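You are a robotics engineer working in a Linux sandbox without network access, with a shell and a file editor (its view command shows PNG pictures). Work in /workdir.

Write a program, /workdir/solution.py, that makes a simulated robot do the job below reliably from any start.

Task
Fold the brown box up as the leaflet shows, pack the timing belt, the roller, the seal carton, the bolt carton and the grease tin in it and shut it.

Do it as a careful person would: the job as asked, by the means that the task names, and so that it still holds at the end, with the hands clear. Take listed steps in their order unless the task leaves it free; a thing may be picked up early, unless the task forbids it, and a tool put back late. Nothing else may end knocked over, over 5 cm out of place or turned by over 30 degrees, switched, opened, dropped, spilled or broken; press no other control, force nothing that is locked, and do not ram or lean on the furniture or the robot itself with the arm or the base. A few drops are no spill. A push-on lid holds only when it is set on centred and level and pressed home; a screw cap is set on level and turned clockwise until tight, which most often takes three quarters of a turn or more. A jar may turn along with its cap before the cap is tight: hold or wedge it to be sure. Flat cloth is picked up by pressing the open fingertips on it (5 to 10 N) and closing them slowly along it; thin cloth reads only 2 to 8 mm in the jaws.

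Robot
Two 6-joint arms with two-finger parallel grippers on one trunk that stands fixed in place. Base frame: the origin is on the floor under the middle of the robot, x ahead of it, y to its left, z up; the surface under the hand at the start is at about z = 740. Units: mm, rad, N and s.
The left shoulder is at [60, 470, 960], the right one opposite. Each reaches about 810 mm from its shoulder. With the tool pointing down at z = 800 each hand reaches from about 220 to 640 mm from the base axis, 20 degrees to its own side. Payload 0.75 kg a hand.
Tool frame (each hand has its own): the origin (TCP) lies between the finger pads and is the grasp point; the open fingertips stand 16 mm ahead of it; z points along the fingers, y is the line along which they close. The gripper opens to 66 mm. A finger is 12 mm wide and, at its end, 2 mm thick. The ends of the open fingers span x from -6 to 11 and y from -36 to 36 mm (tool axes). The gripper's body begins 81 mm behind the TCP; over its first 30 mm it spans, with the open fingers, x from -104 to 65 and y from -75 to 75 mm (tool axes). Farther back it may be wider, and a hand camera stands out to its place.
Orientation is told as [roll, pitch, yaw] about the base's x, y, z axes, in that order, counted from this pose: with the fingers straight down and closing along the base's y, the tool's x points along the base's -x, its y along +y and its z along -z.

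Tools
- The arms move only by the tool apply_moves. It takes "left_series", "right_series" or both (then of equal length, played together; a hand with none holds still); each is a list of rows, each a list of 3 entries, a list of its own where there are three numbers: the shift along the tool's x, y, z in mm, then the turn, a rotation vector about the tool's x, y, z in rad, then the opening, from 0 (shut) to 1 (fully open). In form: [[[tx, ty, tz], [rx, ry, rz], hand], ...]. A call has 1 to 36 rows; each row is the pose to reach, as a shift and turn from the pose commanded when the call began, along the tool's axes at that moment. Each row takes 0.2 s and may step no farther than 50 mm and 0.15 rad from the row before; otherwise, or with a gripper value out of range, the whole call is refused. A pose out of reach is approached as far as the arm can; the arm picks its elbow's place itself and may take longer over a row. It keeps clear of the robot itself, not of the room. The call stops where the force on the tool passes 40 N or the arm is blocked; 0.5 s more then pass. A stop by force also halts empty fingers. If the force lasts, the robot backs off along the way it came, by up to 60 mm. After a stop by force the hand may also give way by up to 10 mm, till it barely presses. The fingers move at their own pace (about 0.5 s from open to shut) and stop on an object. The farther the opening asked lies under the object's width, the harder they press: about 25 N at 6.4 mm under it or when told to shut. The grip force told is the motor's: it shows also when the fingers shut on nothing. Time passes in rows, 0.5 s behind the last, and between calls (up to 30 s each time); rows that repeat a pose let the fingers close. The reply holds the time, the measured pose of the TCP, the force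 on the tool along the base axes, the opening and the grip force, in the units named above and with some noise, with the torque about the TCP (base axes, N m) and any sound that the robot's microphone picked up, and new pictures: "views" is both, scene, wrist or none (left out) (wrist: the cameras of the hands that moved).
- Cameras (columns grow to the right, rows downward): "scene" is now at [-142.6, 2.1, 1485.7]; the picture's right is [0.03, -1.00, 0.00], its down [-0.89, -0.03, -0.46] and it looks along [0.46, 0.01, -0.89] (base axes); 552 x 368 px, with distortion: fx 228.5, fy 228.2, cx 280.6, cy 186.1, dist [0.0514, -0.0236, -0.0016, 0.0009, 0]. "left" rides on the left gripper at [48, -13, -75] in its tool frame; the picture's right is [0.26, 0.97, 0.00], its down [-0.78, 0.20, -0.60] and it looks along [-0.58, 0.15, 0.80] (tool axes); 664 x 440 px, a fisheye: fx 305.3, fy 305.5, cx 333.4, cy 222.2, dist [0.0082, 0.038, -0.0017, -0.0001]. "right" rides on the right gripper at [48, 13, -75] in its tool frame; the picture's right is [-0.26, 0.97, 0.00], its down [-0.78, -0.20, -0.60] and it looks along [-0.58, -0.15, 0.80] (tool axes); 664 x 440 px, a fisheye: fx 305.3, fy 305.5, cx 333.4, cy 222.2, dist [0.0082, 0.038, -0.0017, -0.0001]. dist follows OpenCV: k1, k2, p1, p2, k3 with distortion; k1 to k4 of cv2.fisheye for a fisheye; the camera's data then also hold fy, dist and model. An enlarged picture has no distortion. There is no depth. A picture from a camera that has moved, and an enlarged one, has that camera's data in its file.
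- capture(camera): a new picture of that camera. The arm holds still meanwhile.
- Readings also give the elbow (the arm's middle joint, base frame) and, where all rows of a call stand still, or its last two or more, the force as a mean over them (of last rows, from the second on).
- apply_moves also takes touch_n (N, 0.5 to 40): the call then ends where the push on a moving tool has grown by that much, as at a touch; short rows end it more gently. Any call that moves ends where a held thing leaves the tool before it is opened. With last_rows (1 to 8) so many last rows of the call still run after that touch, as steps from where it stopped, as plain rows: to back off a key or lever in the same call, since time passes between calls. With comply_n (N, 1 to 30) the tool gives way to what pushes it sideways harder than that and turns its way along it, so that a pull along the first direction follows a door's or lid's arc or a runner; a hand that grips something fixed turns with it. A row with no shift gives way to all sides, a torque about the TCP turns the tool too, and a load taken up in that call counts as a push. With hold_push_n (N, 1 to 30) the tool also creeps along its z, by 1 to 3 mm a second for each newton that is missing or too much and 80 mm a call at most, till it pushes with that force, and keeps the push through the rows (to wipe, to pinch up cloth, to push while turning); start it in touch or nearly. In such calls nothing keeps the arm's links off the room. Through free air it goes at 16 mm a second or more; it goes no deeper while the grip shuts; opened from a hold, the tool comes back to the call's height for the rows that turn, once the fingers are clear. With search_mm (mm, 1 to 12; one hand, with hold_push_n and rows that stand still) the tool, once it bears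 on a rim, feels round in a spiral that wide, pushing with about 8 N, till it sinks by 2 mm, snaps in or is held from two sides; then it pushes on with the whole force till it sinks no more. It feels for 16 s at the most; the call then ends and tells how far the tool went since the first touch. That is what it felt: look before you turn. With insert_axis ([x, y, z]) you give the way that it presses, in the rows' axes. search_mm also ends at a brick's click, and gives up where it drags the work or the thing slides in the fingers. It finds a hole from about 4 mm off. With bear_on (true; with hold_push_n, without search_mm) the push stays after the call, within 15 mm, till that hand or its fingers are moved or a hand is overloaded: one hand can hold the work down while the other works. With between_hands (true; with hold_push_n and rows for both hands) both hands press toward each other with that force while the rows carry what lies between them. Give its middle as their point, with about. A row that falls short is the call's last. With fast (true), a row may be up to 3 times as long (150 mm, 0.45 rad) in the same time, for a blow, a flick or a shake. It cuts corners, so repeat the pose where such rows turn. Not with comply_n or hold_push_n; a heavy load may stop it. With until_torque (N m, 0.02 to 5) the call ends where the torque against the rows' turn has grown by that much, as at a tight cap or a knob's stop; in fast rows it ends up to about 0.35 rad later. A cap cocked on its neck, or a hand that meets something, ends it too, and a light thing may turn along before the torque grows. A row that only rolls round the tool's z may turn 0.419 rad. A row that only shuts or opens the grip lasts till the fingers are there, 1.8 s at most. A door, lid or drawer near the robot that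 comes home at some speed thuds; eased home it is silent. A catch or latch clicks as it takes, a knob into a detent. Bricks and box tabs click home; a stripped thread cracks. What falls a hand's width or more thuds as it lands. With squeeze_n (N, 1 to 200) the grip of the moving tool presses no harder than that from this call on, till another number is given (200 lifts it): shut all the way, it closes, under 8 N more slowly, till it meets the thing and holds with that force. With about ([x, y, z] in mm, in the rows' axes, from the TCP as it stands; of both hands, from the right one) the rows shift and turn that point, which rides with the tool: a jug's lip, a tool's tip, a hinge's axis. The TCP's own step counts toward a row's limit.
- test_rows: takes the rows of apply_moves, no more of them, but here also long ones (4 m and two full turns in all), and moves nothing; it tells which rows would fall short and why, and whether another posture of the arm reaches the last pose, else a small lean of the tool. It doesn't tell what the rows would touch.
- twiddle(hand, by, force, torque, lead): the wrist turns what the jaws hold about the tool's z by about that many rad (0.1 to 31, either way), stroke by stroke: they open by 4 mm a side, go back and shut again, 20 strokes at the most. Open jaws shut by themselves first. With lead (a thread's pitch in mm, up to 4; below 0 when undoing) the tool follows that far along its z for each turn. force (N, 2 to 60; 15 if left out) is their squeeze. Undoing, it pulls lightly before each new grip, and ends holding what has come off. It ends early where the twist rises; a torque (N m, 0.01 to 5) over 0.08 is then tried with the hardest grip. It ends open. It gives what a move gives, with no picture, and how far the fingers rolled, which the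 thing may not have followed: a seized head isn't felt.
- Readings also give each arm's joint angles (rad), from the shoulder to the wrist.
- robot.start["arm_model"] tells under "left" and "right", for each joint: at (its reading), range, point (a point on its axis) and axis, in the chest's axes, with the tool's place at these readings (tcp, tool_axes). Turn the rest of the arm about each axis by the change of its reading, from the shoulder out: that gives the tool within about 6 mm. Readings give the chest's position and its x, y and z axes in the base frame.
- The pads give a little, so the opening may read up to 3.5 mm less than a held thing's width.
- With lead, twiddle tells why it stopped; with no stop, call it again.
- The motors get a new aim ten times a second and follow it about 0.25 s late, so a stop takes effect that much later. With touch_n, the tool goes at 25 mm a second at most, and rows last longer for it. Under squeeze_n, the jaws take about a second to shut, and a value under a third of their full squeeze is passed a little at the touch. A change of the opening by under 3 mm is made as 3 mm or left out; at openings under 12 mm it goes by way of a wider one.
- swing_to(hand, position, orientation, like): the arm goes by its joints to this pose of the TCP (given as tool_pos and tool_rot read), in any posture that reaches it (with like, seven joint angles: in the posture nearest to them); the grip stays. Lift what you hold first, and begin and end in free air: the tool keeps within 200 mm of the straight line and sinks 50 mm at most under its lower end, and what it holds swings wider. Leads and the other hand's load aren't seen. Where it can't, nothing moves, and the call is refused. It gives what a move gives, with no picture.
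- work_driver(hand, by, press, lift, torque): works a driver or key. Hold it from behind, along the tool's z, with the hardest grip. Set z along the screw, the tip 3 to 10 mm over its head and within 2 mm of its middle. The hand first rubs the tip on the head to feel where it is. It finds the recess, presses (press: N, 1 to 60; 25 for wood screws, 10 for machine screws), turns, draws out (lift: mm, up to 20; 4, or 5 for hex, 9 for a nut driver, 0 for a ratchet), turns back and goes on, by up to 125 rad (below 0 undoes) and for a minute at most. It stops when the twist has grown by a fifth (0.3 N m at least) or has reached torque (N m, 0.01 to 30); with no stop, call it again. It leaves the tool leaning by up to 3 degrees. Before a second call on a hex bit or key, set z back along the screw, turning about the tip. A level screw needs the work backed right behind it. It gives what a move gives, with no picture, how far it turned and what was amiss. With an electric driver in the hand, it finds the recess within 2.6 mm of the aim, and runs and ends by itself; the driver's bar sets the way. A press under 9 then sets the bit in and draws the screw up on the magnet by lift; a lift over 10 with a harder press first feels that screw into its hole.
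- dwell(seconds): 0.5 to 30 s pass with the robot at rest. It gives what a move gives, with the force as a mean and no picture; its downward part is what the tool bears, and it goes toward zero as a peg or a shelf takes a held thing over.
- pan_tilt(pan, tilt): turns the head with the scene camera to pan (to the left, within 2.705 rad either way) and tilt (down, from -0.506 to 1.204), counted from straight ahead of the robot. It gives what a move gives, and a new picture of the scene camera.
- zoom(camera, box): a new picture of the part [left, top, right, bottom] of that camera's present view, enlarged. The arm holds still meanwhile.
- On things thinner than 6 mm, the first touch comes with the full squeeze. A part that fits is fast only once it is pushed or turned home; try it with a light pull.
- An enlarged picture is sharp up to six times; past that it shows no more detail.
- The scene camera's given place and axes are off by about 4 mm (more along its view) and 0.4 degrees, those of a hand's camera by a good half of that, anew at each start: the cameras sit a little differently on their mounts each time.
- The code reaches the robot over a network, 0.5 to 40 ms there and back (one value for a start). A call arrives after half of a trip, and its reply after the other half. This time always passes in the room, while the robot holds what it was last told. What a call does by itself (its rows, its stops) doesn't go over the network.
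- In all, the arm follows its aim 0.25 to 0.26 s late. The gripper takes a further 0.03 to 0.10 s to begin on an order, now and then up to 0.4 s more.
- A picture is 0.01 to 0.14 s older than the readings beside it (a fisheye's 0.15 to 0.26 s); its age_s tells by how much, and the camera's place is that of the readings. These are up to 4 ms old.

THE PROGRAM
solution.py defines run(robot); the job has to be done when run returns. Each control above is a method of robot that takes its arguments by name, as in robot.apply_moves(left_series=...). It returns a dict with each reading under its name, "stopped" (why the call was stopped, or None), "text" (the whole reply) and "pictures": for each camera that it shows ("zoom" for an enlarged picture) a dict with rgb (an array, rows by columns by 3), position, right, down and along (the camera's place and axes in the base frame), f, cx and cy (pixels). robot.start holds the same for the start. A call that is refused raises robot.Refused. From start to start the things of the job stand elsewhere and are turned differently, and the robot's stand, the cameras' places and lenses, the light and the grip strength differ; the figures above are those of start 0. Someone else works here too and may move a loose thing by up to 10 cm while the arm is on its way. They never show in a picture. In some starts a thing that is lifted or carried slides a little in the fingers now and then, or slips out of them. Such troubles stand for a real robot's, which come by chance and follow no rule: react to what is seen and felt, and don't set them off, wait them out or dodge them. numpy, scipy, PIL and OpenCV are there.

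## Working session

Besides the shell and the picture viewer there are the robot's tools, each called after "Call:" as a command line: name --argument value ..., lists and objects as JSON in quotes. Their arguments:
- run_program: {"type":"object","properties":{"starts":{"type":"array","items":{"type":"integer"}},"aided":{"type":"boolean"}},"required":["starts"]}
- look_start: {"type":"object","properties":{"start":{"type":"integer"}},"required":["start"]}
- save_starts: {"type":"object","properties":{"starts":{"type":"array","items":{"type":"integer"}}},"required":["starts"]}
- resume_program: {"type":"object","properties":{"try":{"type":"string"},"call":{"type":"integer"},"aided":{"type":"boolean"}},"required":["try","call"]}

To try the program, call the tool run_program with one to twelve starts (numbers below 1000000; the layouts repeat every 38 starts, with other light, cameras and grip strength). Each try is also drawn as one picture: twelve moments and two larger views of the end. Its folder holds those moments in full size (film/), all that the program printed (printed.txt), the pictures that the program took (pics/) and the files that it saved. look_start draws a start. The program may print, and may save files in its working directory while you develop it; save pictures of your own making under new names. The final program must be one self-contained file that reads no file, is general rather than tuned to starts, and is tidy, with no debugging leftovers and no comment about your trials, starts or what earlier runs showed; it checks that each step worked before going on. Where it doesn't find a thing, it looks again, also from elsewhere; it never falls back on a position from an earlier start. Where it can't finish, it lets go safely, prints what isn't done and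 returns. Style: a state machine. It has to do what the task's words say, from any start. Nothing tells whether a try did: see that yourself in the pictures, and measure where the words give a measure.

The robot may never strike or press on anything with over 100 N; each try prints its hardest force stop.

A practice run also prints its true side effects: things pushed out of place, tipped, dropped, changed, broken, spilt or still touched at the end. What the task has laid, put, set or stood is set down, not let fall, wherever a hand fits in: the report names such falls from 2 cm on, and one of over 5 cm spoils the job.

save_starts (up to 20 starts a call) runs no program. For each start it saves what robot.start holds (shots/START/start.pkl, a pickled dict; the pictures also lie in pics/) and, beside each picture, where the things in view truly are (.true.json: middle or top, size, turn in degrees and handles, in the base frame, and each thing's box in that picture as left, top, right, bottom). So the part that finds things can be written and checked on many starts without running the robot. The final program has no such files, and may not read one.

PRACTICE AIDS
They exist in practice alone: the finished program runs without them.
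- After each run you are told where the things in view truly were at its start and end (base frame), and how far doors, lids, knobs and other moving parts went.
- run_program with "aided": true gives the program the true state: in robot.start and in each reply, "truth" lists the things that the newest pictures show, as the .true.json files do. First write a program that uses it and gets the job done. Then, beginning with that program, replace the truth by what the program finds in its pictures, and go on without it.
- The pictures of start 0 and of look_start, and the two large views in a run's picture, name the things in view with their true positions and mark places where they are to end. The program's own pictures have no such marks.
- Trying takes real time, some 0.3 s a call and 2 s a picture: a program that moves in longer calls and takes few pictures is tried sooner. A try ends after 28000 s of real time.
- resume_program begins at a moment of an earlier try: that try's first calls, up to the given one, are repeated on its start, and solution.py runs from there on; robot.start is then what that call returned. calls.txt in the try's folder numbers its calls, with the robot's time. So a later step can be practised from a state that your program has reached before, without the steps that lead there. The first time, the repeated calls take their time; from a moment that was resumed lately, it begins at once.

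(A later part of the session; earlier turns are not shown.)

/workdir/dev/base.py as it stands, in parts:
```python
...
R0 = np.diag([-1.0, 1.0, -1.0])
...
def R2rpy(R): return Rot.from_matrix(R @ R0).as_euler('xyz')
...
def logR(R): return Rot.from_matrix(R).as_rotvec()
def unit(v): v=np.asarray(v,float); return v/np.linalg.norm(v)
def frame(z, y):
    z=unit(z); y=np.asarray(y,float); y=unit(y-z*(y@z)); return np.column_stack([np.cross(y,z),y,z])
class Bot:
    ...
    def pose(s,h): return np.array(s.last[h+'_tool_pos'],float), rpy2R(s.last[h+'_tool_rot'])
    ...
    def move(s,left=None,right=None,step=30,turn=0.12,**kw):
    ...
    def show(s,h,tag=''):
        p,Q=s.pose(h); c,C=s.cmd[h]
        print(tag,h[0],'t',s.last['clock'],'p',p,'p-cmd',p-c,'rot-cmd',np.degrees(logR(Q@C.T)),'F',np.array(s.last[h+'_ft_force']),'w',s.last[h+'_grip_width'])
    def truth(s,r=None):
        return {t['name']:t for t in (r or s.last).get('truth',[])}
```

Call:
run_program --starts '[0]' --aided true

```text
start 0: the program ran to its end; ended at 32 s after 36 calls; force stops 0; side effects: none; picture: runs/003_start0/film.png
truly, at the start (base frame, mm): brown box middle [386.0, -140.0, 741.0], turned -10.0 degrees; timing belt middle [377.0, -413.0, 753.0], turned -6.0 degrees; brown box inside top [387.0, -138.0, 743.0], turned -10.0 degrees; roller middle [679.0, -340.0, 753.0], turned 98.0 degrees; seal carton middle [429.0, 380.0, 751.0], turned -71.0 degrees; bolt carton middle [488.0, 258.0, 752.0], turned 88.0 degrees; grease tin middle [315.0, 238.0, 752.0], turned 60.0 degrees; brown box front wall middle [366.0, -254.0, 741.0], turned to -0.0 degrees (shut 90.0, open 0.0); brown box wall top middle [362.0, -281.0, 741.0], turned to -0.0 degrees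 (shut 90.0, open 0.0); brown box inner wall middle [357.0, -308.0, 741.0], turned to 0.0 degrees (shut 90.0, open 0.0); brown box left lid wing middle [312.0, 106.0, 741.0], turned to 0.0 degrees (shut 90.0, open 0.0); brown box left front ear middle [242.0, -234.0, 741.0], turned to -0.0 degrees (shut 90.0, open 0.0); brown box left side middle [263.0, -118.0, 741.0], turned to 0.0 degrees (shut 90.0, open 0.0); brown box right front ear middle [490.0, -278.0, 741.0], turned to -0.0 degrees (shut 90.0, open 0.0); brown box right side middle [510.0, -162.0, 741.0], turned to 0.0 degrees (shut 90.0, open 0.0); brown box lid middle [426.0, 83.0, 741.0], turned to 0.0 degrees (shut 90.0, open 0.0)
truly, at the end (base frame, mm): brown box middle [386.0, -140.0, 741.0], turned -10.0 degrees; timing belt middle [377.0, -413.0, 753.0], turned -6.0 degrees; brown box inside top [387.0, -138.0, 743.0], turned -10.0 degrees; roller middle [679.0, -340.0, 753.0], turned 98.0 degrees; seal carton middle [429.0, 380.0, 751.0], turned -71.0 degrees; bolt carton middle [488.0, 258.0, 752.0], turned 88.0 degrees; grease tin middle [315.0, 238.0, 752.0], turned 60.0 degrees; brown box left back ear middle [283.0, -5.0, 741.0], turned to 0.0 degrees (shut 90.0, open 0.0); brown box left side middle [263.0, -118.0, 741.0], turned to 0.0 degrees (shut 90.0, open 0.0); brown box back wall middle [406.0, -26.0, 741.0], turned to -0.0 degrees (shut 90.0, open 0.0); brown box left lid wing middle [312.0, 106.0, 741.0], turned to 0.0 degrees (shut 90.0, open 0.0); scrap tray middle [475.0, 660.0, 753.0], turned -90.0 degrees; brown box left front ear middle [242.0, -234.0, 741.0], turned to -0.0 degrees (shut 90.0, open 0.0); brown box lid middle [426.0, 83.0, 741.0], turned to 0.0 degrees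 (shut 90.0, open 0.0); brown box front wall middle [366.0, -254.0, 741.0], turned to -0.0 degrees (shut 90.0, open 0.0); brown box wall top middle [362.0, -281.0, 741.0], turned to -0.0 degrees (shut 90.0, open 0.0)
truly, parts that move: brown box front wall turns from 90 (shut) to 0 (open) degrees: -0 at the start, -0 to -0 on the way, -0 at the end; brown box wall top turns from 90 (shut) to 0 (open) degrees: -0 at the start, -0 to -0 on the way, -0 at the end; brown box inner wall turns from 90 (shut) to 0 (open) degrees: 0 at the start, 0 to 0 on the way, 0 at the end; brown box left lid wing turns from 90 (shut) to 0 (open) degrees: 0 at the start, 0 to 0 on the way, 0 at the end; brown box left front ear turns from 90 (shut) to 0 (open) degrees: -0 at the start, -0 to -0 on the way, -0 at the end; brown box left side turns from 90 (shut) to 0 (open) degrees: 0 at the start, 0 to 0 on the way, 0 at the end; brown box right front ear turns from 90 (shut) to 0 (open) degrees: -0 at the start, -0 to -0 on the way, -0 at the end; brown box right side turns from 90 (shut) to 0 (open) degrees: 0 at the start, 0 to 0 on the way, 0 at the end
 w 66.1
[0, -2, 0] r t 17.0 p [ 328.5 -246.3  950.7] p-cmd [-1.5 -0.3  0.7] rot-cmd [-0.2 -0.   0. ] F [-0.4 -1.   0.5] w 66.1
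[0, -2, 0] r t 17.8 p [ 329.3 -246.9  950.8] p-cmd [-0.7  1.1  0.8] rot-cmd [-0.1  0.  -0.1] F [ 0.2 -0.4  0.9] w 66.1
dwell r t 20.3 p [ 329.3 -247.1  950.7] p-cmd [-0.7  0.9  0.7] rot-cmd [-0.1  0.  -0.1] F [1.1 0.6 0. ] w 66.1
clock: 20.3
left_tool_pos: [329.2, 249.2, 948.7]
left_tool_rot: [0.003, 0.005, 0.005]
left_ft_force: [0.9, -0.5, -1.3]
left_mean force: [1.49, -1.16, -0.22]
left_ft_torque: [0.05, 0.02, 0.02]
left_grip_width: 66.1
left_grasp_force: 0.0
left_joint angles: [0.688, 0.035, 0.0, 1.908, 0.0, 1.206, 0.691]
left_elbow: [113.9, 425.8, 1258.0]
right_tool_pos: [329.3, -247.1, 950.7]
right_tool_rot: [-0.002, 0.0, -0.002]
right_ft_force: [1.1, 0.6, 0.0]
right_mean force: [0.55, 0.75, 0.42]
right_ft_torque: [-0.03, 0.09, -0.02]
right_grip_width: 66.1
right_grasp_force: 0.1
right_joint angles: [0.693, 0.033, 0.0, 1.902, -0.002, 1.206, 0.695]
right_elbow: [114.0, -425.2, 1258.0]
chest position: [0.0, -0.1, 960.0]
chest axes: [[1.0, 0.0, 0.0], [0.0, 1.0, 0.0], [0.0, 0.0, 1.0]]
head pan, tilt: [0.033, 1.089]
every row is in reach
a r t 27.6 p [275.2 -48.7 987. ] p-cmd [ 25.2 -98.7 -13. ] rot-cmd [-16.1  31.2 -32.7] F [-0.2 -0.1  1.8] w 66.1
b r t 29.1 p [274.8 -47.9 987.4] p-cmd [ 24.8 -97.9 -12.6] rot-cmd [-16.   30.9 -32.2] F [-1.   0.8  1.5] w 0.0
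c r t 30.0 p [274.8 -48.1 986.9] p-cmd [ 24.8 -98.1 -13.1] rot-cmd [-33.8 -47.6 -14.3] F [-1.1 -0.5  0.7] w 0.0
d r t 31.6 p [274.9 -47.9 986.7] p-cmd [ 24.9 -97.9 -13.3] rot-cmd [-33.9 -47.9 -14.2] F [-0.7 -1.3  0. ] w 66.1
clock: 31.6
left_tool_pos: [328.2, 498.9, 948.2]
left_tool_rot: [-0.012, 0.007, -0.002]
left_ft_force: [0.3, 0.4, -0.2]
left_mean force: [1.36, 0.04, -0.06]
left_ft_torque: [0.06, 0.04, -0.03]
left_grip_width: 66.1
left_grasp_force: 0.1
left_joint angles: [-0.117, -0.209, 0.0, 2.183, 0.012, 1.176, -0.124]
left_elbow: [56.0, 470.0, 1266.1]
right_tool_pos: [274.9, -47.9, 986.7]
right_tool_rot: [-0.042, -1.166, 1.129]
right_ft_force: [-0.7, -1.3, 0.0]
right_mean force: [0.36, -0.33, 0.63]
right_ft_torque: [0.05, -0.07, 0.05]
right_grip_width: 66.1
right_grasp_force: 0.0
right_joint angles: [1.11, 0.005, 0.0, 2.271, -3.058, 0.3, 3.053]
right_elbow: [86.8, -415.0, 1260.0]
right joints allow a turn about the tool's z of: [0.0, -6.109]
chest position: [0.0, -0.1, 960.0]
chest axes: [[1.0, 0.0, 0.0], [0.0, 1.0, 0.0], [0.0, 0.0, 1.0]]
head pan, tilt: [0.002, 0.951]
```

```bash
cd /workdir; d=$(ls -d runs/* | tail -1); cat $d/printed.txt | cut -c1-220; ls $d/pics
```

```text
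 l t 1.4 p [330.2 248.3 949.2] p-cmd [ 0.2 -1.7 -0.8] rot-cmd [0.3 0.4 0.3] F [ 3.  -2.3  0.1] w 66.1
 r t 1.4 p [ 329.8 -249.7  947.1] p-cmd [-0.2  0.3 -2.9] rot-cmd [-0.4  0.4 -0.1] F [2.7 2.3 1.2] w 66.1
clock: 1.4
left_tool_pos: [330.2, 248.3, 949.2]
left_tool_rot: [0.005, 0.007, 0.005]
left_ft_force: [3.0, -2.3, 0.1]
left_ft_torque: [0.08, 0.1, 0.02]
left_grip_width: 66.1
left_grasp_force: 0.1
left_joint angles: [0.688, 0.04, 0.0, 1.901, 0.0, 1.211, 0.693]
left_elbow: [114.8, 425.0, 1257.0]
right_tool_pos: [329.8, -249.7, 947.1]
right_tool_rot: [-0.007, 0.007, -0.002]
right_ft_force: [2.7, 2.3, 1.2]
right_ft_torque: [-0.03, 0.1, 0.0]
right_grip_width: 66.1
right_grasp_force: 0.1
right_joint angles: [0.684, 0.04, 0.0, 1.908, 0.0, 1.204, 0.686]
right_elbow: [115.0, -425.0, 1257.0]
left joints allow a turn about the tool's z of: [3.665, -2.269]
right joints allow a turn about the tool's z of: [2.269, -3.665]
chest position: [0.0, -0.1, 960.0]
chest axes: [[1.0, 0.0, 0.0], [0.0, 1.0, 0.0], [0.0, 0.0, 1.0]]
head pan, tilt: [0.033, 1.089]
[20, 0, 0] r t 2.1 p [ 347.9 -251.1  951.3] p-cmd [-2.1 -1.1  1.3] rot-cmd [ 0.1 -0.3 -0.2] F [-1.8 -1.1 -1.3] w 66.1
[-20, 0, 0] r t 2.8 p [ 331.1 -250.4  948.1] p-cmd [ 1.1 -0.4 -1.9] rot-cmd [-0.4  0.4 -0.1] F [ 3.4  2.1 -0.4] w 66.1
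[0, 20, 0] r t 3.5 p [ 328.8 -231.7  952.1] p-cmd [-1.2 -1.7  2.1] rot-cmd [ 0.1 -0.3 -0.1] F [-2.5 -2.6 -0.5] w 66.1
[0, -20, 0] r t 4.2 p [ 330.1 -248.1  948. ] p-cmd [ 0.1  1.9 -2. ] rot-cmd [-0.4  0.4 -0.2] F [2.5 3.2 0.2] w 66.1
[0, 0, 20] r t 4.9 p [ 328.5 -250.4  963.6] p-cmd [-1.5 -0.4 -6.4] rot-cmd [-0.6  0.5 -0.1] F [ 0.2 -0.1 -1.9] w 66.1
[0, 0, -20] r t 5.6 p [ 330.4 -249.3  953.9] p-cmd [0.4 0.7 3.9] rot-cmd [ 0.3 -0.5 -0.1] F [0.3 0.4 2.7] w 66.1
[2, 0, 0] r t 6.3 p [ 330.9 -250.3  952.1] p-cmd [-1.1 -0.3  2.1] rot-cmd [ 0.1 -0.3 -0.1] F [-1.2 -0.7  0.2] w 66.1
[2, 0, 0] r t 7.0 p [ 332.1 -250.8  951.3] p-cmd [-1.9 -0.8  1.3] rot-cmd [-0.  -0.2 -0. ] F [-2.  -0.6  0.1] w 66.1
[2, 0, 0] r t 7.8 p [ 333.7 -250.1  950.4] p-cmd [-2.3 -0.1  0.4] rot-cmd [-0.1 -0.1 -0. ] F [-3.1 -1.6 -1. ] w 66.1
[-2, 0, 0] r t 8.5 p [ 333.7 -250.1  950.4] p-cmd [-0.3 -0.1  0.4] rot-cmd [-0.  -0.1 -0. ] F [-0.9 -0.4  0.1] w 66.1
[-2, 0, 0] r t 9.2 p [ 333.7 -250.1  950.4] p-cmd [ 1.7 -0.1  0.4] rot-cmd [-0.  -0.1 -0.1] F [1.7 1.  0.7] w 66.1
[-2, 0, 0] r t 9.9 p [ 332.4 -249.4  950.1] p-cmd [2.4 0.6 0.1] rot-cmd [-0.1 -0.1 -0.1] F [2.3 1.4 0.5] w 66.1
[0, 0, 2] r t 10.6 p [ 331.5 -250.   950.1] p-cmd [ 1.5  0.  -1.9] rot-cmd [-0.3  0.1 -0.2] F [ 2.4  0.9 -1. ] w 66.1
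[0, 0, 2] r t 11.3 p [ 330.7 -250.6  950.3] p-cmd [ 0.7 -0.6 -3.7] rot-cmd [-0.5  0.4 -0.2] F [ 0.5  0.8 -1.6] w 66.1
[0, 0, 2] r t 12.1 p [ 330.4 -250.9  950.8] p-cmd [ 0.4 -0.9 -5.2] rot-cmd [-0.6  0.5 -0.2] F [ 0.2  0.  -2.4] w 66.1
[0, 0, -2] r t 12.8 p [ 330.4 -250.9  951.2] p-cmd [ 0.4 -0.9 -2.8] rot-cmd [-0.6  0.5 -0.2] F [ 2.2  1.  -1.1] w 66.1
[0, 0, -2] r t 13.5 p [ 330.8 -250.3  951.3] p-cmd [ 0.8 -0.3 -0.7] rot-cmd [-0.4  0.2 -0.2] F [2.1 1.9 1.3] w 66.1
[0, 0, -2] r t 14.2 p [ 331.4 -250.   950.7] p-cmd [1.4 0.  0.7] rot-cmd [-0.2  0.  -0.2] F [1.6 1.4 0. ] w 66.1
[0, 2, 0] r t 14.9 p [ 330.7 -249.2  950.6] p-cmd [ 0.7 -1.2  0.6] rot-cmd [-0.2  0.  -0.2] F [ 0.9  0.2 -0.8] w 66.1
[0, 2, 0] r t 15.6 p [ 329.7 -248.2  950.7] p-cmd [-0.3 -2.2  0.7] rot-cmd [-0.2  0.  -0.2] F [ 0.3 -0.3 -0.3] w 66.1
[0, 2, 0] r t 16.3 p [ 328.3 -246.2  950.7] p-cmd [-1.7 -2.2  0.7] rot-cmd [-0.2  0.  -0.1] F [-3.  -1.1 -0.3] w 66.1
[0, -2, 0] r t 17.0 p [ 328.5 -246.3  950.7] p-cmd [-1.5 -0.3  0.7] rot-cmd [-0.2 -0.   0. ] F [-0.4 -1.   0.5] w 66.1
[0, -2, 0] r t 17.8 p [ 329.3 -246.9  950.8] p-cmd [-0.7  1.1  0.8] rot-cmd [-0.1  0.  -0.1] F [ 0.2 -0.4  0.9] w 66.1
dwell r t 20.3 p [ 329.3 -247.1  950.7] p-cmd [-0.7  0.9  0.7] rot-cmd [-0.1  0.  -0.1] F [1.1 0.6 0. ] w 66.1
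clock: 20.3
left_tool_pos: [329.2, 249.2, 948.7]
left_tool_rot: [0.003, 0.005, 0.005]
left_ft_force: [0.9, -0.5, -1.3]
left_mean force: [1.49, -1.16, -0.22]
left_ft_torque: [0.05, 0.02, 0.02]
left_grip_width: 66.1
left_grasp_force: 0.0
left_joint angles: [0.688, 0.035, 0.0, 1.908, 0.0, 1.206, 0.691]
left_elbow: [113.9, 425.8, 1258.0]
right_tool_pos: [329.3, -247.1, 950.7]
right_tool_rot: [-0.002, 0.0, -0.002]
right_ft_force: [1.1, 0.6, 0.0]
right_mean force: [0.55, 0.75, 0.42]
right_ft_torque: [-0.03, 0.09, -0.02]
right_grip_width: 66.1
right_grasp_force: 0.1
right_joint angles: [0.693, 0.033, 0.0, 1.902, -0.002, 1.206, 0.695]
right_elbow: [114.0, -425.2, 1258.0]
chest position: [0.0, -0.1, 960.0]
chest axes: [[1.0, 0.0, 0.0], [0.0, 1.0, 0.0], [0.0, 0.0, 1.0]]
head pan, tilt: [0.033, 1.089]
every row is in reach
a r t 27.6 p [275.2 -48.7 987. ] p-cmd [ 25.2 -98.7 -13. ] rot-cmd [-16.1  31.2 -32.7] F [-0.2 -0.1  1.8] w 66.1
b r t 29.1 p [274.8 -47.9 987.4] p-cmd [ 24.8 -97.9 -12.6] rot-cmd [-16.   30.9 -32.2] F [-1.   0.8  1.5] w 0.0
c r t 30.0 p [274.8 -48.1 986.9] p-cmd [ 24.8 -98.1 -13.1] rot-cmd [-33.8 -47.6 -14.3] F [-1.1 -0.5  0.7] w 0.0
d r t 31.6 p [274.9 -47.9 986.7] p-cmd [ 24.9 -97.9 -13.3] rot-cmd [-33.9 -47.9 -14.2] F [-0.7 -1.3  0. ] w 66.1
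clock: 31.6
left_tool_pos: [328.2, 498.9, 948.2]
left_tool_rot: [-0.012, 0.007, -0.002]
left_ft_force: [0.3, 0.4, -0.2]
left_mean force: [1.36, 0.04, -0.06]
left_ft_torque: [0.06, 0.04, -0.03]
left_grip_width: 66.1
left_grasp_force: 0.1
left_joint angles: [-0.117, -0.209, 0.0, 2.183, 0.012, 1.176, -0.124]
left_elbow: [56.0, 470.0, 1266.1]
right_tool_pos: [274.9, -47.9, 986.7]
right_tool_rot: [-0.042, -1.166, 1.129]
right_ft_force: [-0.7, -1.3, 0.0]
right_mean force: [0.36, -0.33, 0.63]
right_ft_torque: [0.05, -0.07, 0.05]
right_grip_width: 66.1
right_grasp_force: 0.0
right_joint angles: [1.11, 0.005, 0.0, 2.271, -3.058, 0.3, 3.053]
right_elbow: [86.8, -415.0, 1260.0]
right joints allow a turn about the tool's z of: [0.0, -6.109]
chest position: [0.0, -0.1, 960.0]
chest axes: [[1.0, 0.0, 0.0], [0.0, 1.0, 0.0], [0.0, 0.0, 1.0]]
head pan, tilt: [0.002, 0.951]
000_left.json
000_left.png
000_right.json
000_right.png
000_scene.json
000_scene.png
029_scene.json
029_scene.png
034_zoom.json
034_zoom.png
036_zoom.json
036_zoom.png
038_zoom.json
038_zoom.png
039_right.json
039_right.png
039_scene.json
039_scene.png
040_zoom.json
040_zoom.png
```

```bash
cd /workdir; cat > dev/mont.py <<'EOF'
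import sys
from PIL import Image, ImageDraw
def mont(files,out,cols=2,w=None):
    ims=[Image.open(f).convert('RGB') for f in files]
    if w: ims=[i.resize((w,int(i.height*w/i.width)),Image.LANCZOS) for i in ims]
    W=max(i.width for i in ims);H=max(i.height for i in ims)
    rows=(len(ims)+cols-1)//cols
    M=Image.new('RGB',(W*cols,H*rows))
    for k,(i,f) in enumerate(zip(ims,files)):
        M.paste(i,((k%cols)*W,(k//cols)*H)); ImageDraw.Draw(M).text(((k%cols)*W+2,(k//cols)*H+2),f.split('/')[-1][:-4],fill=(0,255,255))
    M.save(out)
if __name__=='__main__':
    mont(sys.argv[3:],'/workdir/pics/m.png',int(sys.argv[1]),int(sys.argv[2]) or None)
EOF
d=runs/003_start0/pics; python3 dev/mont.py 2 0 $d/029_scene.png $d/034_zoom.png $d/036_zoom.png $d/039_scene.png
```

```text
(no output)
```

View /workdir/pics/m.png

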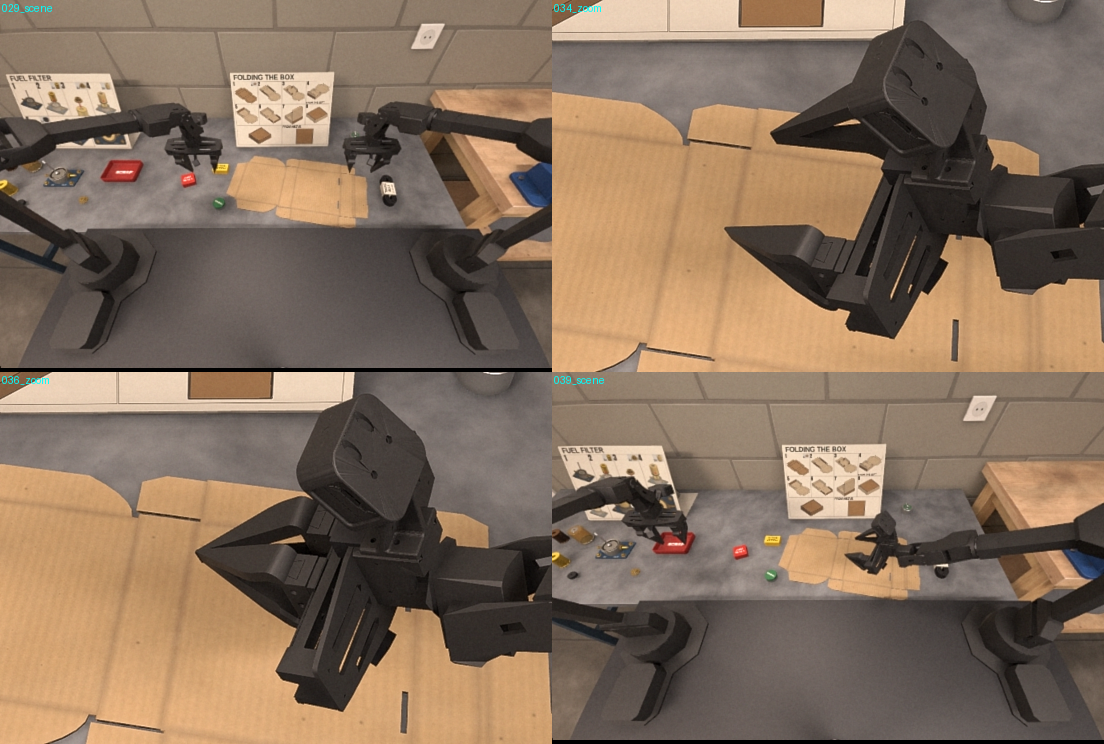

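```bash
cd /workdir; cat > dev/kin.py <<'EOF'
SIDE={'left':-1.0,'right':1.0}
SHOULDER={'left':np.array([60.,470.,960.]),'right':np.array([60.,-470.,960.])}
UPPER=np.hypot(59.55,300); BEND=np.arctan2(59.55,300); FORE=300.; HAND=200.
QLO=np.array([-3.054,-1.815,0.035,-3.054,-1.833,-3.054]); QHI=np.array([3.054,1.222,3.107,3.054,2.199,3.054])
def Rx(a): c,s=np.cos(a),np.sin(a); return np.array([[1,0,0],[0,c,-s],[0,s,c]])
def Ry(a): c,s=np.cos(a),np.sin(a); return np.array([[c,0,s],[0,1,0],[-s,0,c]])
def Rz(a): c,s=np.cos(a),np.sin(a); return np.array([[c,-s,0],[s,c,0],[0,0,1]])
def fk(h,q):
    s=SIDE[h]; A=Rz(s*q[0]); e=SHOULDER[h]+A@Ry(q[1]+BEND)[:,2]*UPPER
    B=A@Ry(q[1]+q[2]); w=e+B[:,2]*FORE
    Q=B@Rz(s*q[3])@Ry(q[4])@Rz(s*q[5])
    return w+Q[:,2]*HAND,Q,e,w
def ik(h,p,Q,flip=False):
    s=SIDE[h]; w=np.asarray(p)-Q[:,2]*HAND-SHOULDER[h]
    q0=s*np.arctan2(w[1],w[0]); r=np.hypot(w[0],w[1]); d=np.linalg.norm(w)
    c=(d*d-UPPER**2-FORE**2)/(2*UPPER*FORE)
    if abs(c)>=1: return None
    e=np.arccos(c); q1=np.arctan2(r,w[2])-np.arctan2(FORE*np.sin(e),UPPER+FORE*c)-BEND; q2=e+BEND
    M=(Rz(s*q0)@Ry(q1+q2)).T@Q
    q4=np.arccos(np.clip(M[2,2],-1,1)); a=np.arctan2(M[1,2],M[0,2]); g=np.arctan2(M[2,1],-M[2,0])
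    if flip: q4=-q4; a-=np.pi*np.sign(a); g-=np.pi*np.sign(g)
    return np.array([q0,q1,q2,s*a,q4,s*g])
def q7(q): return [float(v) for v in (q[0],q[1],0,q[2],q[3],q[4],q[5])]
def q6(q): return np.array([q[0],q[1],q[3],q[4],q[5],q[6]])
EOF
cat > dev/e2.py <<'EOF'
def run(robot):
    b=Bot(robot)
    b.move(left=[([330,500,1000],R0)])
    r=robot.pan_tilt(pan=0,tilt=1.0); c=r['pictures']['scene']
    out=[]
    def look(tag):
        p,Q=b.pose('right')
        q=p-Q[:,2]*45-c['position']; u=c['cx']+c['f']*(q@c['right'])/(q@c['along']); v=c['cy']+c['f']*(q@c['down'])/(q@c['along'])
        z=robot.zoom(camera='scene',box=[u-54,v-42,u+54,v+42]); out.append((z['pictures']['zoom'],p,Q))
        p2,Q2,_,_=fk('right',q6(b.last['right_joint angles'])); print(tag,p,p2-p,np.degrees(logR(Q2@Q.T)),np.array(b.last['right_joint angles']))
    P=np.array([330,15,1000.]); al=unit(P-c['position']); up=np.array([-al[2],0,al[0]])
    def swing(P,Q):
        b.last=robot.swing_to(hand='right',position=P.tolist(),orientation=R2rpy(Q).tolist()); b.cmd['right']=(P,Q)
    Q=frame([0,1,0],-up); print(ik('right',P,Q))
    swing(P,Q); look('a')
    b.move(right=[(P,Q,0),(P,Q,0),(P,Q,0)]); look('b')
    for sg in (1,-1):
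        Q=frame([0,1,0],sg*al); print(ik('right',P,Q))
        swing(P,Q); look('c')
    pickle.dump(out,open('finger.pkl','wb'))
EOF
cat dev/base.py dev/kin.py dev/e2.py > solution.py
```

```text
(no output)
```

Call:
run_program --starts '[0]'

```text
start 0: the program ran to its end; ended at 14 s after 10 calls; force stops 0; side effects: none; picture: runs/004_start0/film.png
truly, at the start (base frame, mm): brown box middle [386.0, -140.0, 741.0], turned -10.0 degrees; timing belt middle [377.0, -413.0, 753.0], turned -6.0 degrees; brown box inside top [387.0, -138.0, 743.0], turned -10.0 degrees; roller middle [679.0, -340.0, 753.0], turned 98.0 degrees; seal carton middle [429.0, 380.0, 751.0], turned -71.0 degrees; bolt carton middle [488.0, 258.0, 752.0], turned 88.0 degrees; grease tin middle [315.0, 238.0, 752.0], turned 60.0 degrees; brown box front wall middle [366.0, -254.0, 741.0], turned to -0.0 degrees (shut 90.0, open 0.0); brown box wall top middle [362.0, -281.0, 741.0], turned to -0.0 degrees (shut 90.0, open 0.0); brown box inner wall middle [357.0, -308.0, 741.0], turned to 0.0 degrees (shut 90.0, open 0.0); brown box left lid wing middle [312.0, 106.0, 741.0], turned to 0.0 degrees (shut 90.0, open 0.0); brown box left front ear middle [242.0, -234.0, 741.0], turned to -0.0 degrees (shut 90.0, open 0.0); brown box left side middle [263.0, -118.0, 741.0], turned to 0.0 degrees (shut 90.0, open 0.0); brown box right front ear middle [490.0, -278.0, 741.0], turned to -0.0 degrees (shut 90.0, open 0.0); brown box right side middle [510.0, -162.0, 741.0], turned to 0.0 degrees (shut 90.0, open 0.0); brown box lid middle [426.0, 83.0, 741.0], turned to 0.0 degrees (shut 90.0, open 0.0)
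truly, at the end (base frame, mm): brown box middle [386.0, -140.0, 741.0], turned -10.0 degrees; timing belt middle [377.0, -413.0, 753.0], turned -6.0 degrees; brown box inside top [387.0, -138.0, 743.0], turned -10.0 degrees; roller middle [679.0, -340.0, 753.0], turned 98.0 degrees; seal carton middle [429.0, 380.0, 751.0], turned -71.0 degrees; bolt carton middle [488.0, 258.0, 752.0], turned 88.0 degrees; grease tin middle [315.0, 238.0, 752.0], turned 60.0 degrees; brown box left back ear middle [283.0, -5.0, 741.0], turned to 0.0 degrees (shut 90.0, open 0.0); brown box back wall middle [406.0, -26.0, 741.0], turned to -0.0 degrees (shut 90.0, open 0.0); brown box left lid wing middle [312.0, 106.0, 741.0], turned to 0.0 degrees (shut 90.0, open 0.0); brown box lid middle [426.0, 83.0, 741.0], turned to 0.0 degrees (shut 90.0, open 0.0); brown box left side middle [263.0, -118.0, 741.0], turned to 0.0 degrees (shut 90.0, open 0.0); brown box right back ear middle [530.0, -48.0, 741.0], turned to 0.0 degrees (shut 90.0, open 0.0); brown box right lid wing middle [540.0, 66.0, 741.0], turned to 0.0 degrees (shut 90.0, open 0.0); brown box lid flap middle [444.0, 187.0, 741.0], turned to 0.0 degrees (shut 90.0, open 0.0); scrap tray middle [475.0, 660.0, 753.0], turned -90.0 degrees
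truly, parts that move: brown box front wall turns from 90 (shut) to 0 (open) degrees: -0 at the start, -0 to -0 on the way, -0 at the end; brown box wall top turns from 90 (shut) to 0 (open) degrees: -0 at the start, -0 to -0 on the way, -0 at the end; brown box inner wall turns from 90 (shut) to 0 (open) degrees: 0 at the start, 0 to 0 on the way, 0 at the end; brown box left lid wing turns from 90 (shut) to 0 (open) degrees: 0 at the start, 0 to 0 on the way, 0 at the end; brown box left front ear turns from 90 (shut) to 0 (open) degrees: -0 at the start, -0 to -0 on the way, -0 at the end; brown box left side turns from 90 (shut) to 0 (open) degrees: 0 at the start, 0 to 0 on the way, 0 at the end; brown box right front ear turns from 90 (shut) to 0 (open) degrees: -0 at the start, -0 to -0 on the way, -0 at the end; brown box right side turns from 90 (shut) to 0 (open) degrees: 0 at the start, 0 to 0 on the way, 0 at the end
[0.8 0.4 1.9 2.2 1.  3. ]
a [330.9  14.2 995.8] [ 0.3 -0.1  0.4] [-0.1 -0.1 -0. ] [0.8 0.4 0.  1.9 2.2 1.  3. ]
b [330.8  14.3 995.1] [-0.1  0.4  0.3] [ 0.   0.  -0.1] [0.8 0.4 0.  1.9 2.2 1.  3. ]
[0.8 0.4 1.9 2.2 1.  1.4]
c [330.4  14.3 994. ] [-0.1  0.3 -0.2] [-0.  0.  0.] [0.8 0.4 0.  1.9 2.2 1.  1.4]
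[ 0.8  0.4  1.9  2.2  1.  -1.7]
c [330.6  14.2 992.9] [-0.2  0.4  0.8] [ 0.1 -0.2  0.1] [ 0.8  0.4  0.   1.9  2.2  1.  -1.7]
```

```bash
cd /workdir; d=$(ls -d runs/* | tail -1); ls $d; python3 dev/mont.py 2 0 $d/pics/*zoom.png
```

```text
calls.txt
film
film.png
finger.pkl
pics
printed.txt
solution.py
```

View /workdir/pics/m.png

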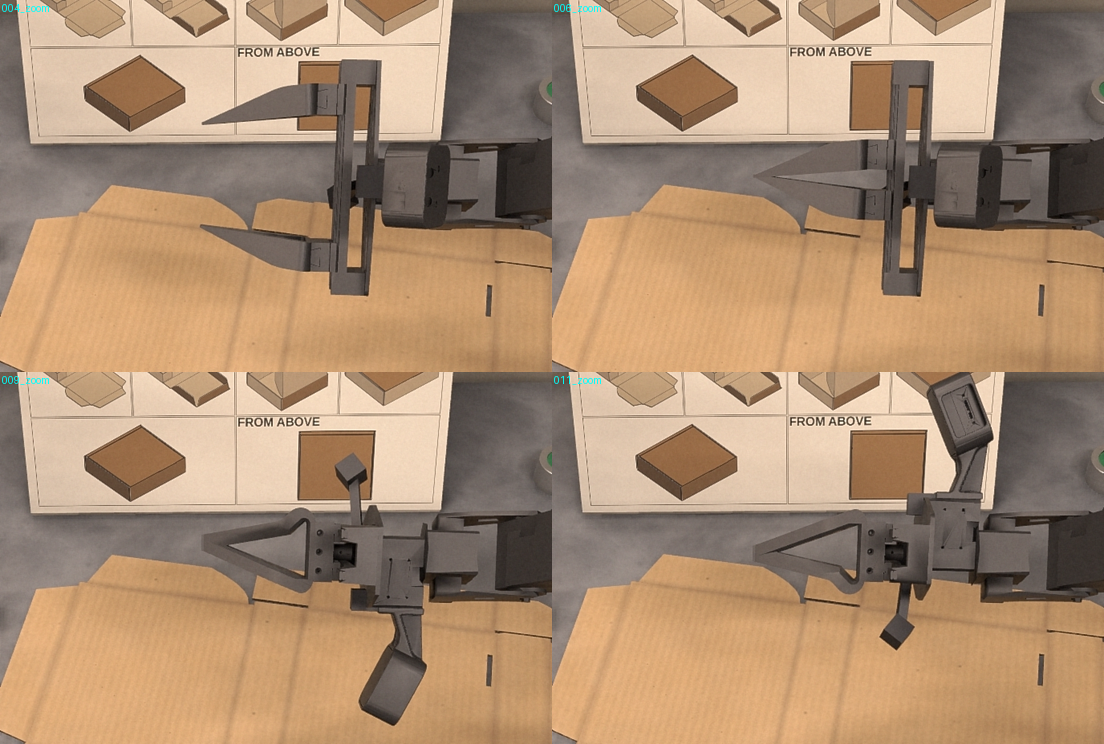

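Call:
save_starts --starts '[20,21,22,23,24,25]'

```text
shots/20: start.pkl, pics/000_scene.true.json, pics/000_right.true.json, pics/000_left.true.json
shots/21: start.pkl, pics/000_scene.true.json, pics/000_right.true.json, pics/000_left.true.json
shots/22: start.pkl, pics/000_scene.true.json, pics/000_right.true.json, pics/000_left.true.json
shots/23: start.pkl, pics/000_scene.true.json, pics/000_right.true.json, pics/000_left.true.json
shots/24: start.pkl, pics/000_scene.true.json, pics/000_right.true.json, pics/000_left.true.json
shots/25: start.pkl, pics/000_scene.true.json, pics/000_right.true.json, pics/000_left.true.json
```

```bash
cd /workdir; python3 - <<'EOF'
import pickle,json
from PIL import Image
W=Image.new('RGB',(552*3,368*2))
for k,(s,c) in enumerate([(5,'scene'),(19,'scene'),(16,'scene'),(5,'right'),(19,'right'),(10,'scene')]):
    d=pickle.load(open(f'shots/{s}/start.pkl','rb'))
    W.paste(Image.fromarray(d['pictures'][c]['rgb']).resize((552,368)),((k%3)*552,(k//3)*368))
W.save('pics/m.png')
for s in range(20,26):
    th={}
    for c in ('scene','left','right'):
        for t in json.load(open(f'/workdir/shots/{s}/pics/000_{c}.true.json'))['things']:
            th[t['name']]=t
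    print(s,[(n[:9],t['centre'][:2],t['yaw']) for n,t in th.items() if 'size' in t and 'centre' in t])
EOF
```

```text
20 [('brown box', [301.0, -110.0], -14.0), ('timing be', [615.0, -427.0], 69.0), ('roller', [379.0, -412.0], -108.0), ('seal cart', [325.0, 339.0], 176.0), ('bolt cart', [471.0, 265.0], -140.0), ('grease ti', [699.0, 256.0], -107.0)]
21 [('brown box', [429.0, -123.0], 25.0), ('timing be', [637.0, -443.0], 146.0), ('roller', [296.0, -400.0], -13.0), ('seal cart', [421.0, 302.0], 39.0), ('bolt cart', [514.0, 274.0], -144.0), ('grease ti', [715.0, 287.0], -15.0)]
22 [('brown box', [482.0, -4.0], -12.0), ('timing be', [644.0, -331.0], 160.0), ('roller', [364.0, -315.0], -45.0), ('seal cart', [511.0, 508.0], -134.0), ('bolt cart', [445.0, 362.0], -119.0), ('grease ti', [611.0, 397.0], -66.0)]
23 [('brown box', [440.0, 3.0], 4.0), ('timing be', [516.0, -339.0], 76.0), ('roller', [605.0, -318.0], 121.0), ('seal cart', [320.0, 528.0], 10.0), ('bolt cart', [766.0, 384.0], 44.0), ('grease ti', [666.0, 448.0], 56.0)]
24 [('brown box', [309.0, -85.0], -23.0), ('timing be', [425.0, -370.0], 26.0), ('roller', [393.0, -485.0], -64.0), ('seal cart', [313.0, 342.0], 4.0), ('bolt cart', [484.0, 385.0], 175.0), ('grease ti', [623.0, 253.0], -175.0)]
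25 [('brown box', [374.0, -213.0], -7.0), ('timing be', [560.0, -484.0], -148.0), ('roller', [357.0, -438.0], -145.0), ('seal cart', [600.0, 130.0], -18.0), ('bolt cart', [432.0, 269.0], 15.0), ('grease ti', [294.0, 265.0], -24.0)]
```

View /workdir/pics/m.png

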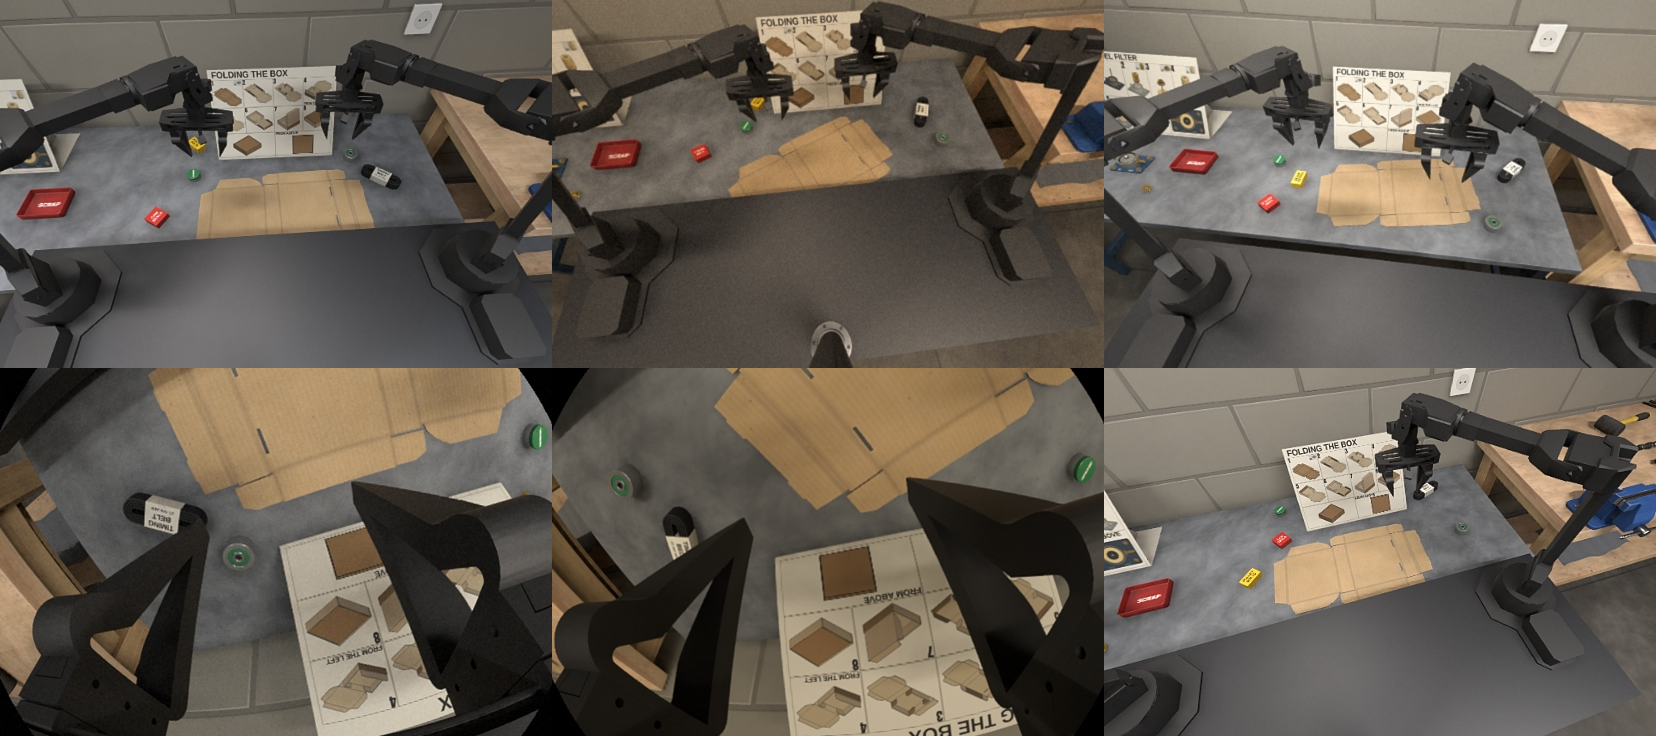

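```bash
cd /workdir; cat > dev/h.py <<'EOF'
def boxframe(t):
    b=t['brown box']; return np.array([b['centre'][0],b['centre'][1],740.]),Rz(np.radians(b['yaw']))
def angs(b,r=None):
    t=b.truth(r); s=' '.join(f"{''.join(w[0] for w in n.split()[2:]) if n!='brown box lid flap' else 'flap'}={v['now']:.0f}" for n,v in sorted(t.items()) if 'now' in v)
    if 'brown box' in t: s+=f" box {t['brown box']['centre']} {t['brown box']['yaw']} tilt {t['brown box']['tilt']}"
    return s
def attip(pt,Q,off): return np.asarray(pt,float)-Q@np.asarray(off,float)
def zoomat(b,pt,w=110):
    c=b.scene; q=np.asarray(pt)-c['position']; u=c['cx']+c['f']*(q@c['right'])/(q@c['along']); v=c['cy']+c['f']*(q@c['down'])/(q@c['along'])
    return b.r.zoom(camera='scene',box=[u-w/2,v-w/3,u+w/2,v+w/3])
EOF
cat > dev/e3.py <<'EOF'
def run(robot):
    b=Bot(robot); o,B=boxframe(b.truth()); b.scene=robot.start['pictures']['scene']
    W=lambda *p:o+B@np.array(p,float)
    # holder
    t=np.radians(45); zl=np.array([0.35*np.sin(t),-0.937*np.sin(t),-np.cos(t)]); QL=frame(zl,[0.937,0.35,0])
    if QL[2,0]>0: QL=frame(zl,[-0.937,-0.35,0])
    C=(2.5,0,16)
    t=np.radians(30); zr=B@np.array([-np.sin(t),0,-np.cos(t)]); QR=frame(zr,B@[1,0,0]); F=(2.5,34.5,16)
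    print(ik('left',attip(W(30,75,3),QL,C),QL),ik('right',attip(W(160,-40,0),QR,F),QR))
    b.move(left=[(attip(W(30,75,120),QL,C),QL,0)],right=[(attip(W(162,-40,120),QR,F),QR,1)])
    b.move(left=[(attip(W(30,75,20),QL,C),QL,0)],right=[(attip(W(162,-40,20),QR,F),QR,1)],views='both'); b.show('left'); b.show('right')
    for z in (10,5,0,-5,-10,-15):
        b.move(left=[(attip(W(30,75,z),QL,C),QL,0)],right=[(attip(W(162,-40,max(z,-10)),QR,F),QR,1)]); b.show('left',z); b.show('right',z)
    b.last=robot.capture(camera='right')
    for x in (155,150,145,140,135,130):
        b.move(right=[(attip(W(x,-40,-7),QR,F),QR,1)]); b.show('right',x); print(angs(b))
    b.last=robot.capture(camera='right')
    for z in (0,5,10,15,20):
        b.move(right=[(attip(W(130,-40,z),QR,F),QR,1)]); b.show('right',z); print(angs(b))
    b.last=robot.capture(camera='right'); print(angs(b))
    zoomat(b,W(100,0,0))
    print(' '*2000)
EOF
cat dev/base.py dev/kin.py dev/h.py dev/e3.py > solution.py
cat > dev/last.sh <<'EOF'
d=$(ls -d /workdir/runs/* | tail -1); echo $d; grep -v '^ *$' $d/printed.txt | cut -c1-${1:-200}
EOF
```

```text
(no output)
```

Call:
run_program --starts '[0]' --aided true

```text
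start 0: the program ran to its end; ended at 17 s after 23 calls; force stops 0; side effects: kit box is still touched; picture: runs/006_start0/film.png
truly, at the start (base frame, mm): brown box middle [386.0, -140.0, 741.0], turned -10.0 degrees; timing belt middle [377.0, -413.0, 753.0], turned -6.0 degrees; brown box inside top [387.0, -138.0, 743.0], turned -10.0 degrees; roller middle [679.0, -340.0, 753.0], turned 98.0 degrees; seal carton middle [429.0, 380.0, 751.0], turned -71.0 degrees; bolt carton middle [488.0, 258.0, 752.0], turned 88.0 degrees; grease tin middle [315.0, 238.0, 752.0], turned 60.0 degrees; brown box front wall middle [366.0, -254.0, 741.0], turned to -0.0 degrees (shut 90.0, open 0.0); brown box wall top middle [362.0, -281.0, 741.0], turned to -0.0 degrees (shut 90.0, open 0.0); brown box inner wall middle [357.0, -308.0, 741.0], turned to 0.0 degrees (shut 90.0, open 0.0); brown box left lid wing middle [312.0, 106.0, 741.0], turned to 0.0 degrees (shut 90.0, open 0.0); brown box left front ear middle [242.0, -234.0, 741.0], turned to -0.0 degrees (shut 90.0, open 0.0); brown box left side middle [263.0, -118.0, 741.0], turned to 0.0 degrees (shut 90.0, open 0.0); brown box right front ear middle [490.0, -278.0, 741.0], turned to -0.0 degrees (shut 90.0, open 0.0); brown box right side middle [510.0, -162.0, 741.0], turned to 0.0 degrees (shut 90.0, open 0.0); brown box lid middle [426.0, 83.0, 741.0], turned to 0.0 degrees (shut 90.0, open 0.0)
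truly, at the end (base frame, mm): brown box middle [388.0, -143.0, 741.0], turned -10.0 degrees; timing belt middle [377.0, -413.0, 753.0], turned -6.0 degrees; brown box inside top [388.0, -141.0, 743.0], turned -10.0 degrees; roller middle [679.0, -340.0, 753.0], turned 98.0 degrees; seal carton middle [429.0, 380.0, 751.0], turned -71.0 degrees; bolt carton middle [488.0, 258.0, 752.0], turned 88.0 degrees; grease tin middle [315.0, 238.0, 752.0], turned 60.0 degrees; brown box back wall middle [408.0, -29.0, 741.0], turned to 0.0 degrees (shut 90.0, open 0.0); brown box right side middle [512.0, -165.0, 741.0], turned to 0.0 degrees (shut 90.0, open 0.0); brown box right front ear middle [491.0, -280.0, 742.0], turned to 0.0 degrees (shut 90.0, open 0.0); brown box right back ear middle [532.0, -51.0, 742.0], turned to 0.1 degrees (shut 90.0, open 0.0); brown box front wall middle [368.0, -257.0, 742.0], turned to -0.0 degrees (shut 90.0, open 0.0); brown box wall top middle [363.0, -284.0, 742.0], turned to -0.0 degrees (shut 90.0, open 0.0); brown box lid middle [428.0, 80.0, 742.0], turned to -0.0 degrees (shut 90.0, open 0.0); brown box left back ear middle [285.0, -7.0, 741.0], turned to 0.0 degrees (shut 90.0, open 0.0); brown box inner wall middle [358.0, -310.0, 742.0], turned to -0.0 degrees (shut 90.0, open 0.0)
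truly, parts that move: brown box front wall turns from 90 (shut) to 0 (open) degrees: -0 at the start, -0 to -0 on the way, -0 at the end; brown box wall top turns from 90 (shut) to 0 (open) degrees: -0 at the start, -0 to -0 on the way, -0 at the end; brown box inner wall turns from 90 (shut) to 0 (open) degrees: 0 at the start, 0 to 0 on the way, -0 at the end; brown box left lid wing turns from 90 (shut) to 0 (open) degrees: 0 at the start, 0 to 0 on the way, 0 at the end; brown box left front ear turns from 90 (shut) to 0 (open) degrees: -0 at the start, -0 to -0 on the way, -0 at the end; brown box left side turns from 90 (shut) to 0 (open) degrees: 0 at the start, 0 to 0 on the way, 0 at the end; brown box right front ear turns from 90 (shut) to 0 (open) degrees: -0 at the start, -0 to -0 on the way, 0 at the end; brown box right side turns from 90 (shut) to 0 (open) degrees: 0 at the start, 0 to 0 on the way, 0 at the end
 r t 16.5 p [ 473.  -202.6  781.9] p-cmd [-12.1  -2.   -4.2] rot-cmd [ 2.  -1.8  9.4] F [ 5.7  3.3 -1.7] w 66.1
bw=0 fw=-0 iw=-0 lbe=0 l=-0 rbe=0 rfe=0 rs=0 wt=-0 box [388.0, -143.0, 741.0] -10.0 tilt 0
20 r t 17.2 p [ 473.  -202.9  787. ] p-cmd [-12.1  -2.3  -4.1] rot-cmd [ 2.  -1.7  9.5] F [ 6.   3.6 -2. ] w 66.1
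bw=0 fw=-0 iw=-0 lbe=0 l=-0 rbe=0 rfe=0 rs=0 wt=-0 box [388.0, -143.0, 741.0] -10.0 tilt 0
bw=0 fw=-0 iw=-0 lbe=0 l=-0 rbe=0 rfe=0 rs=0 wt=-0 box [388.0, -143.0, 741.0] -10.0 tilt 0
```

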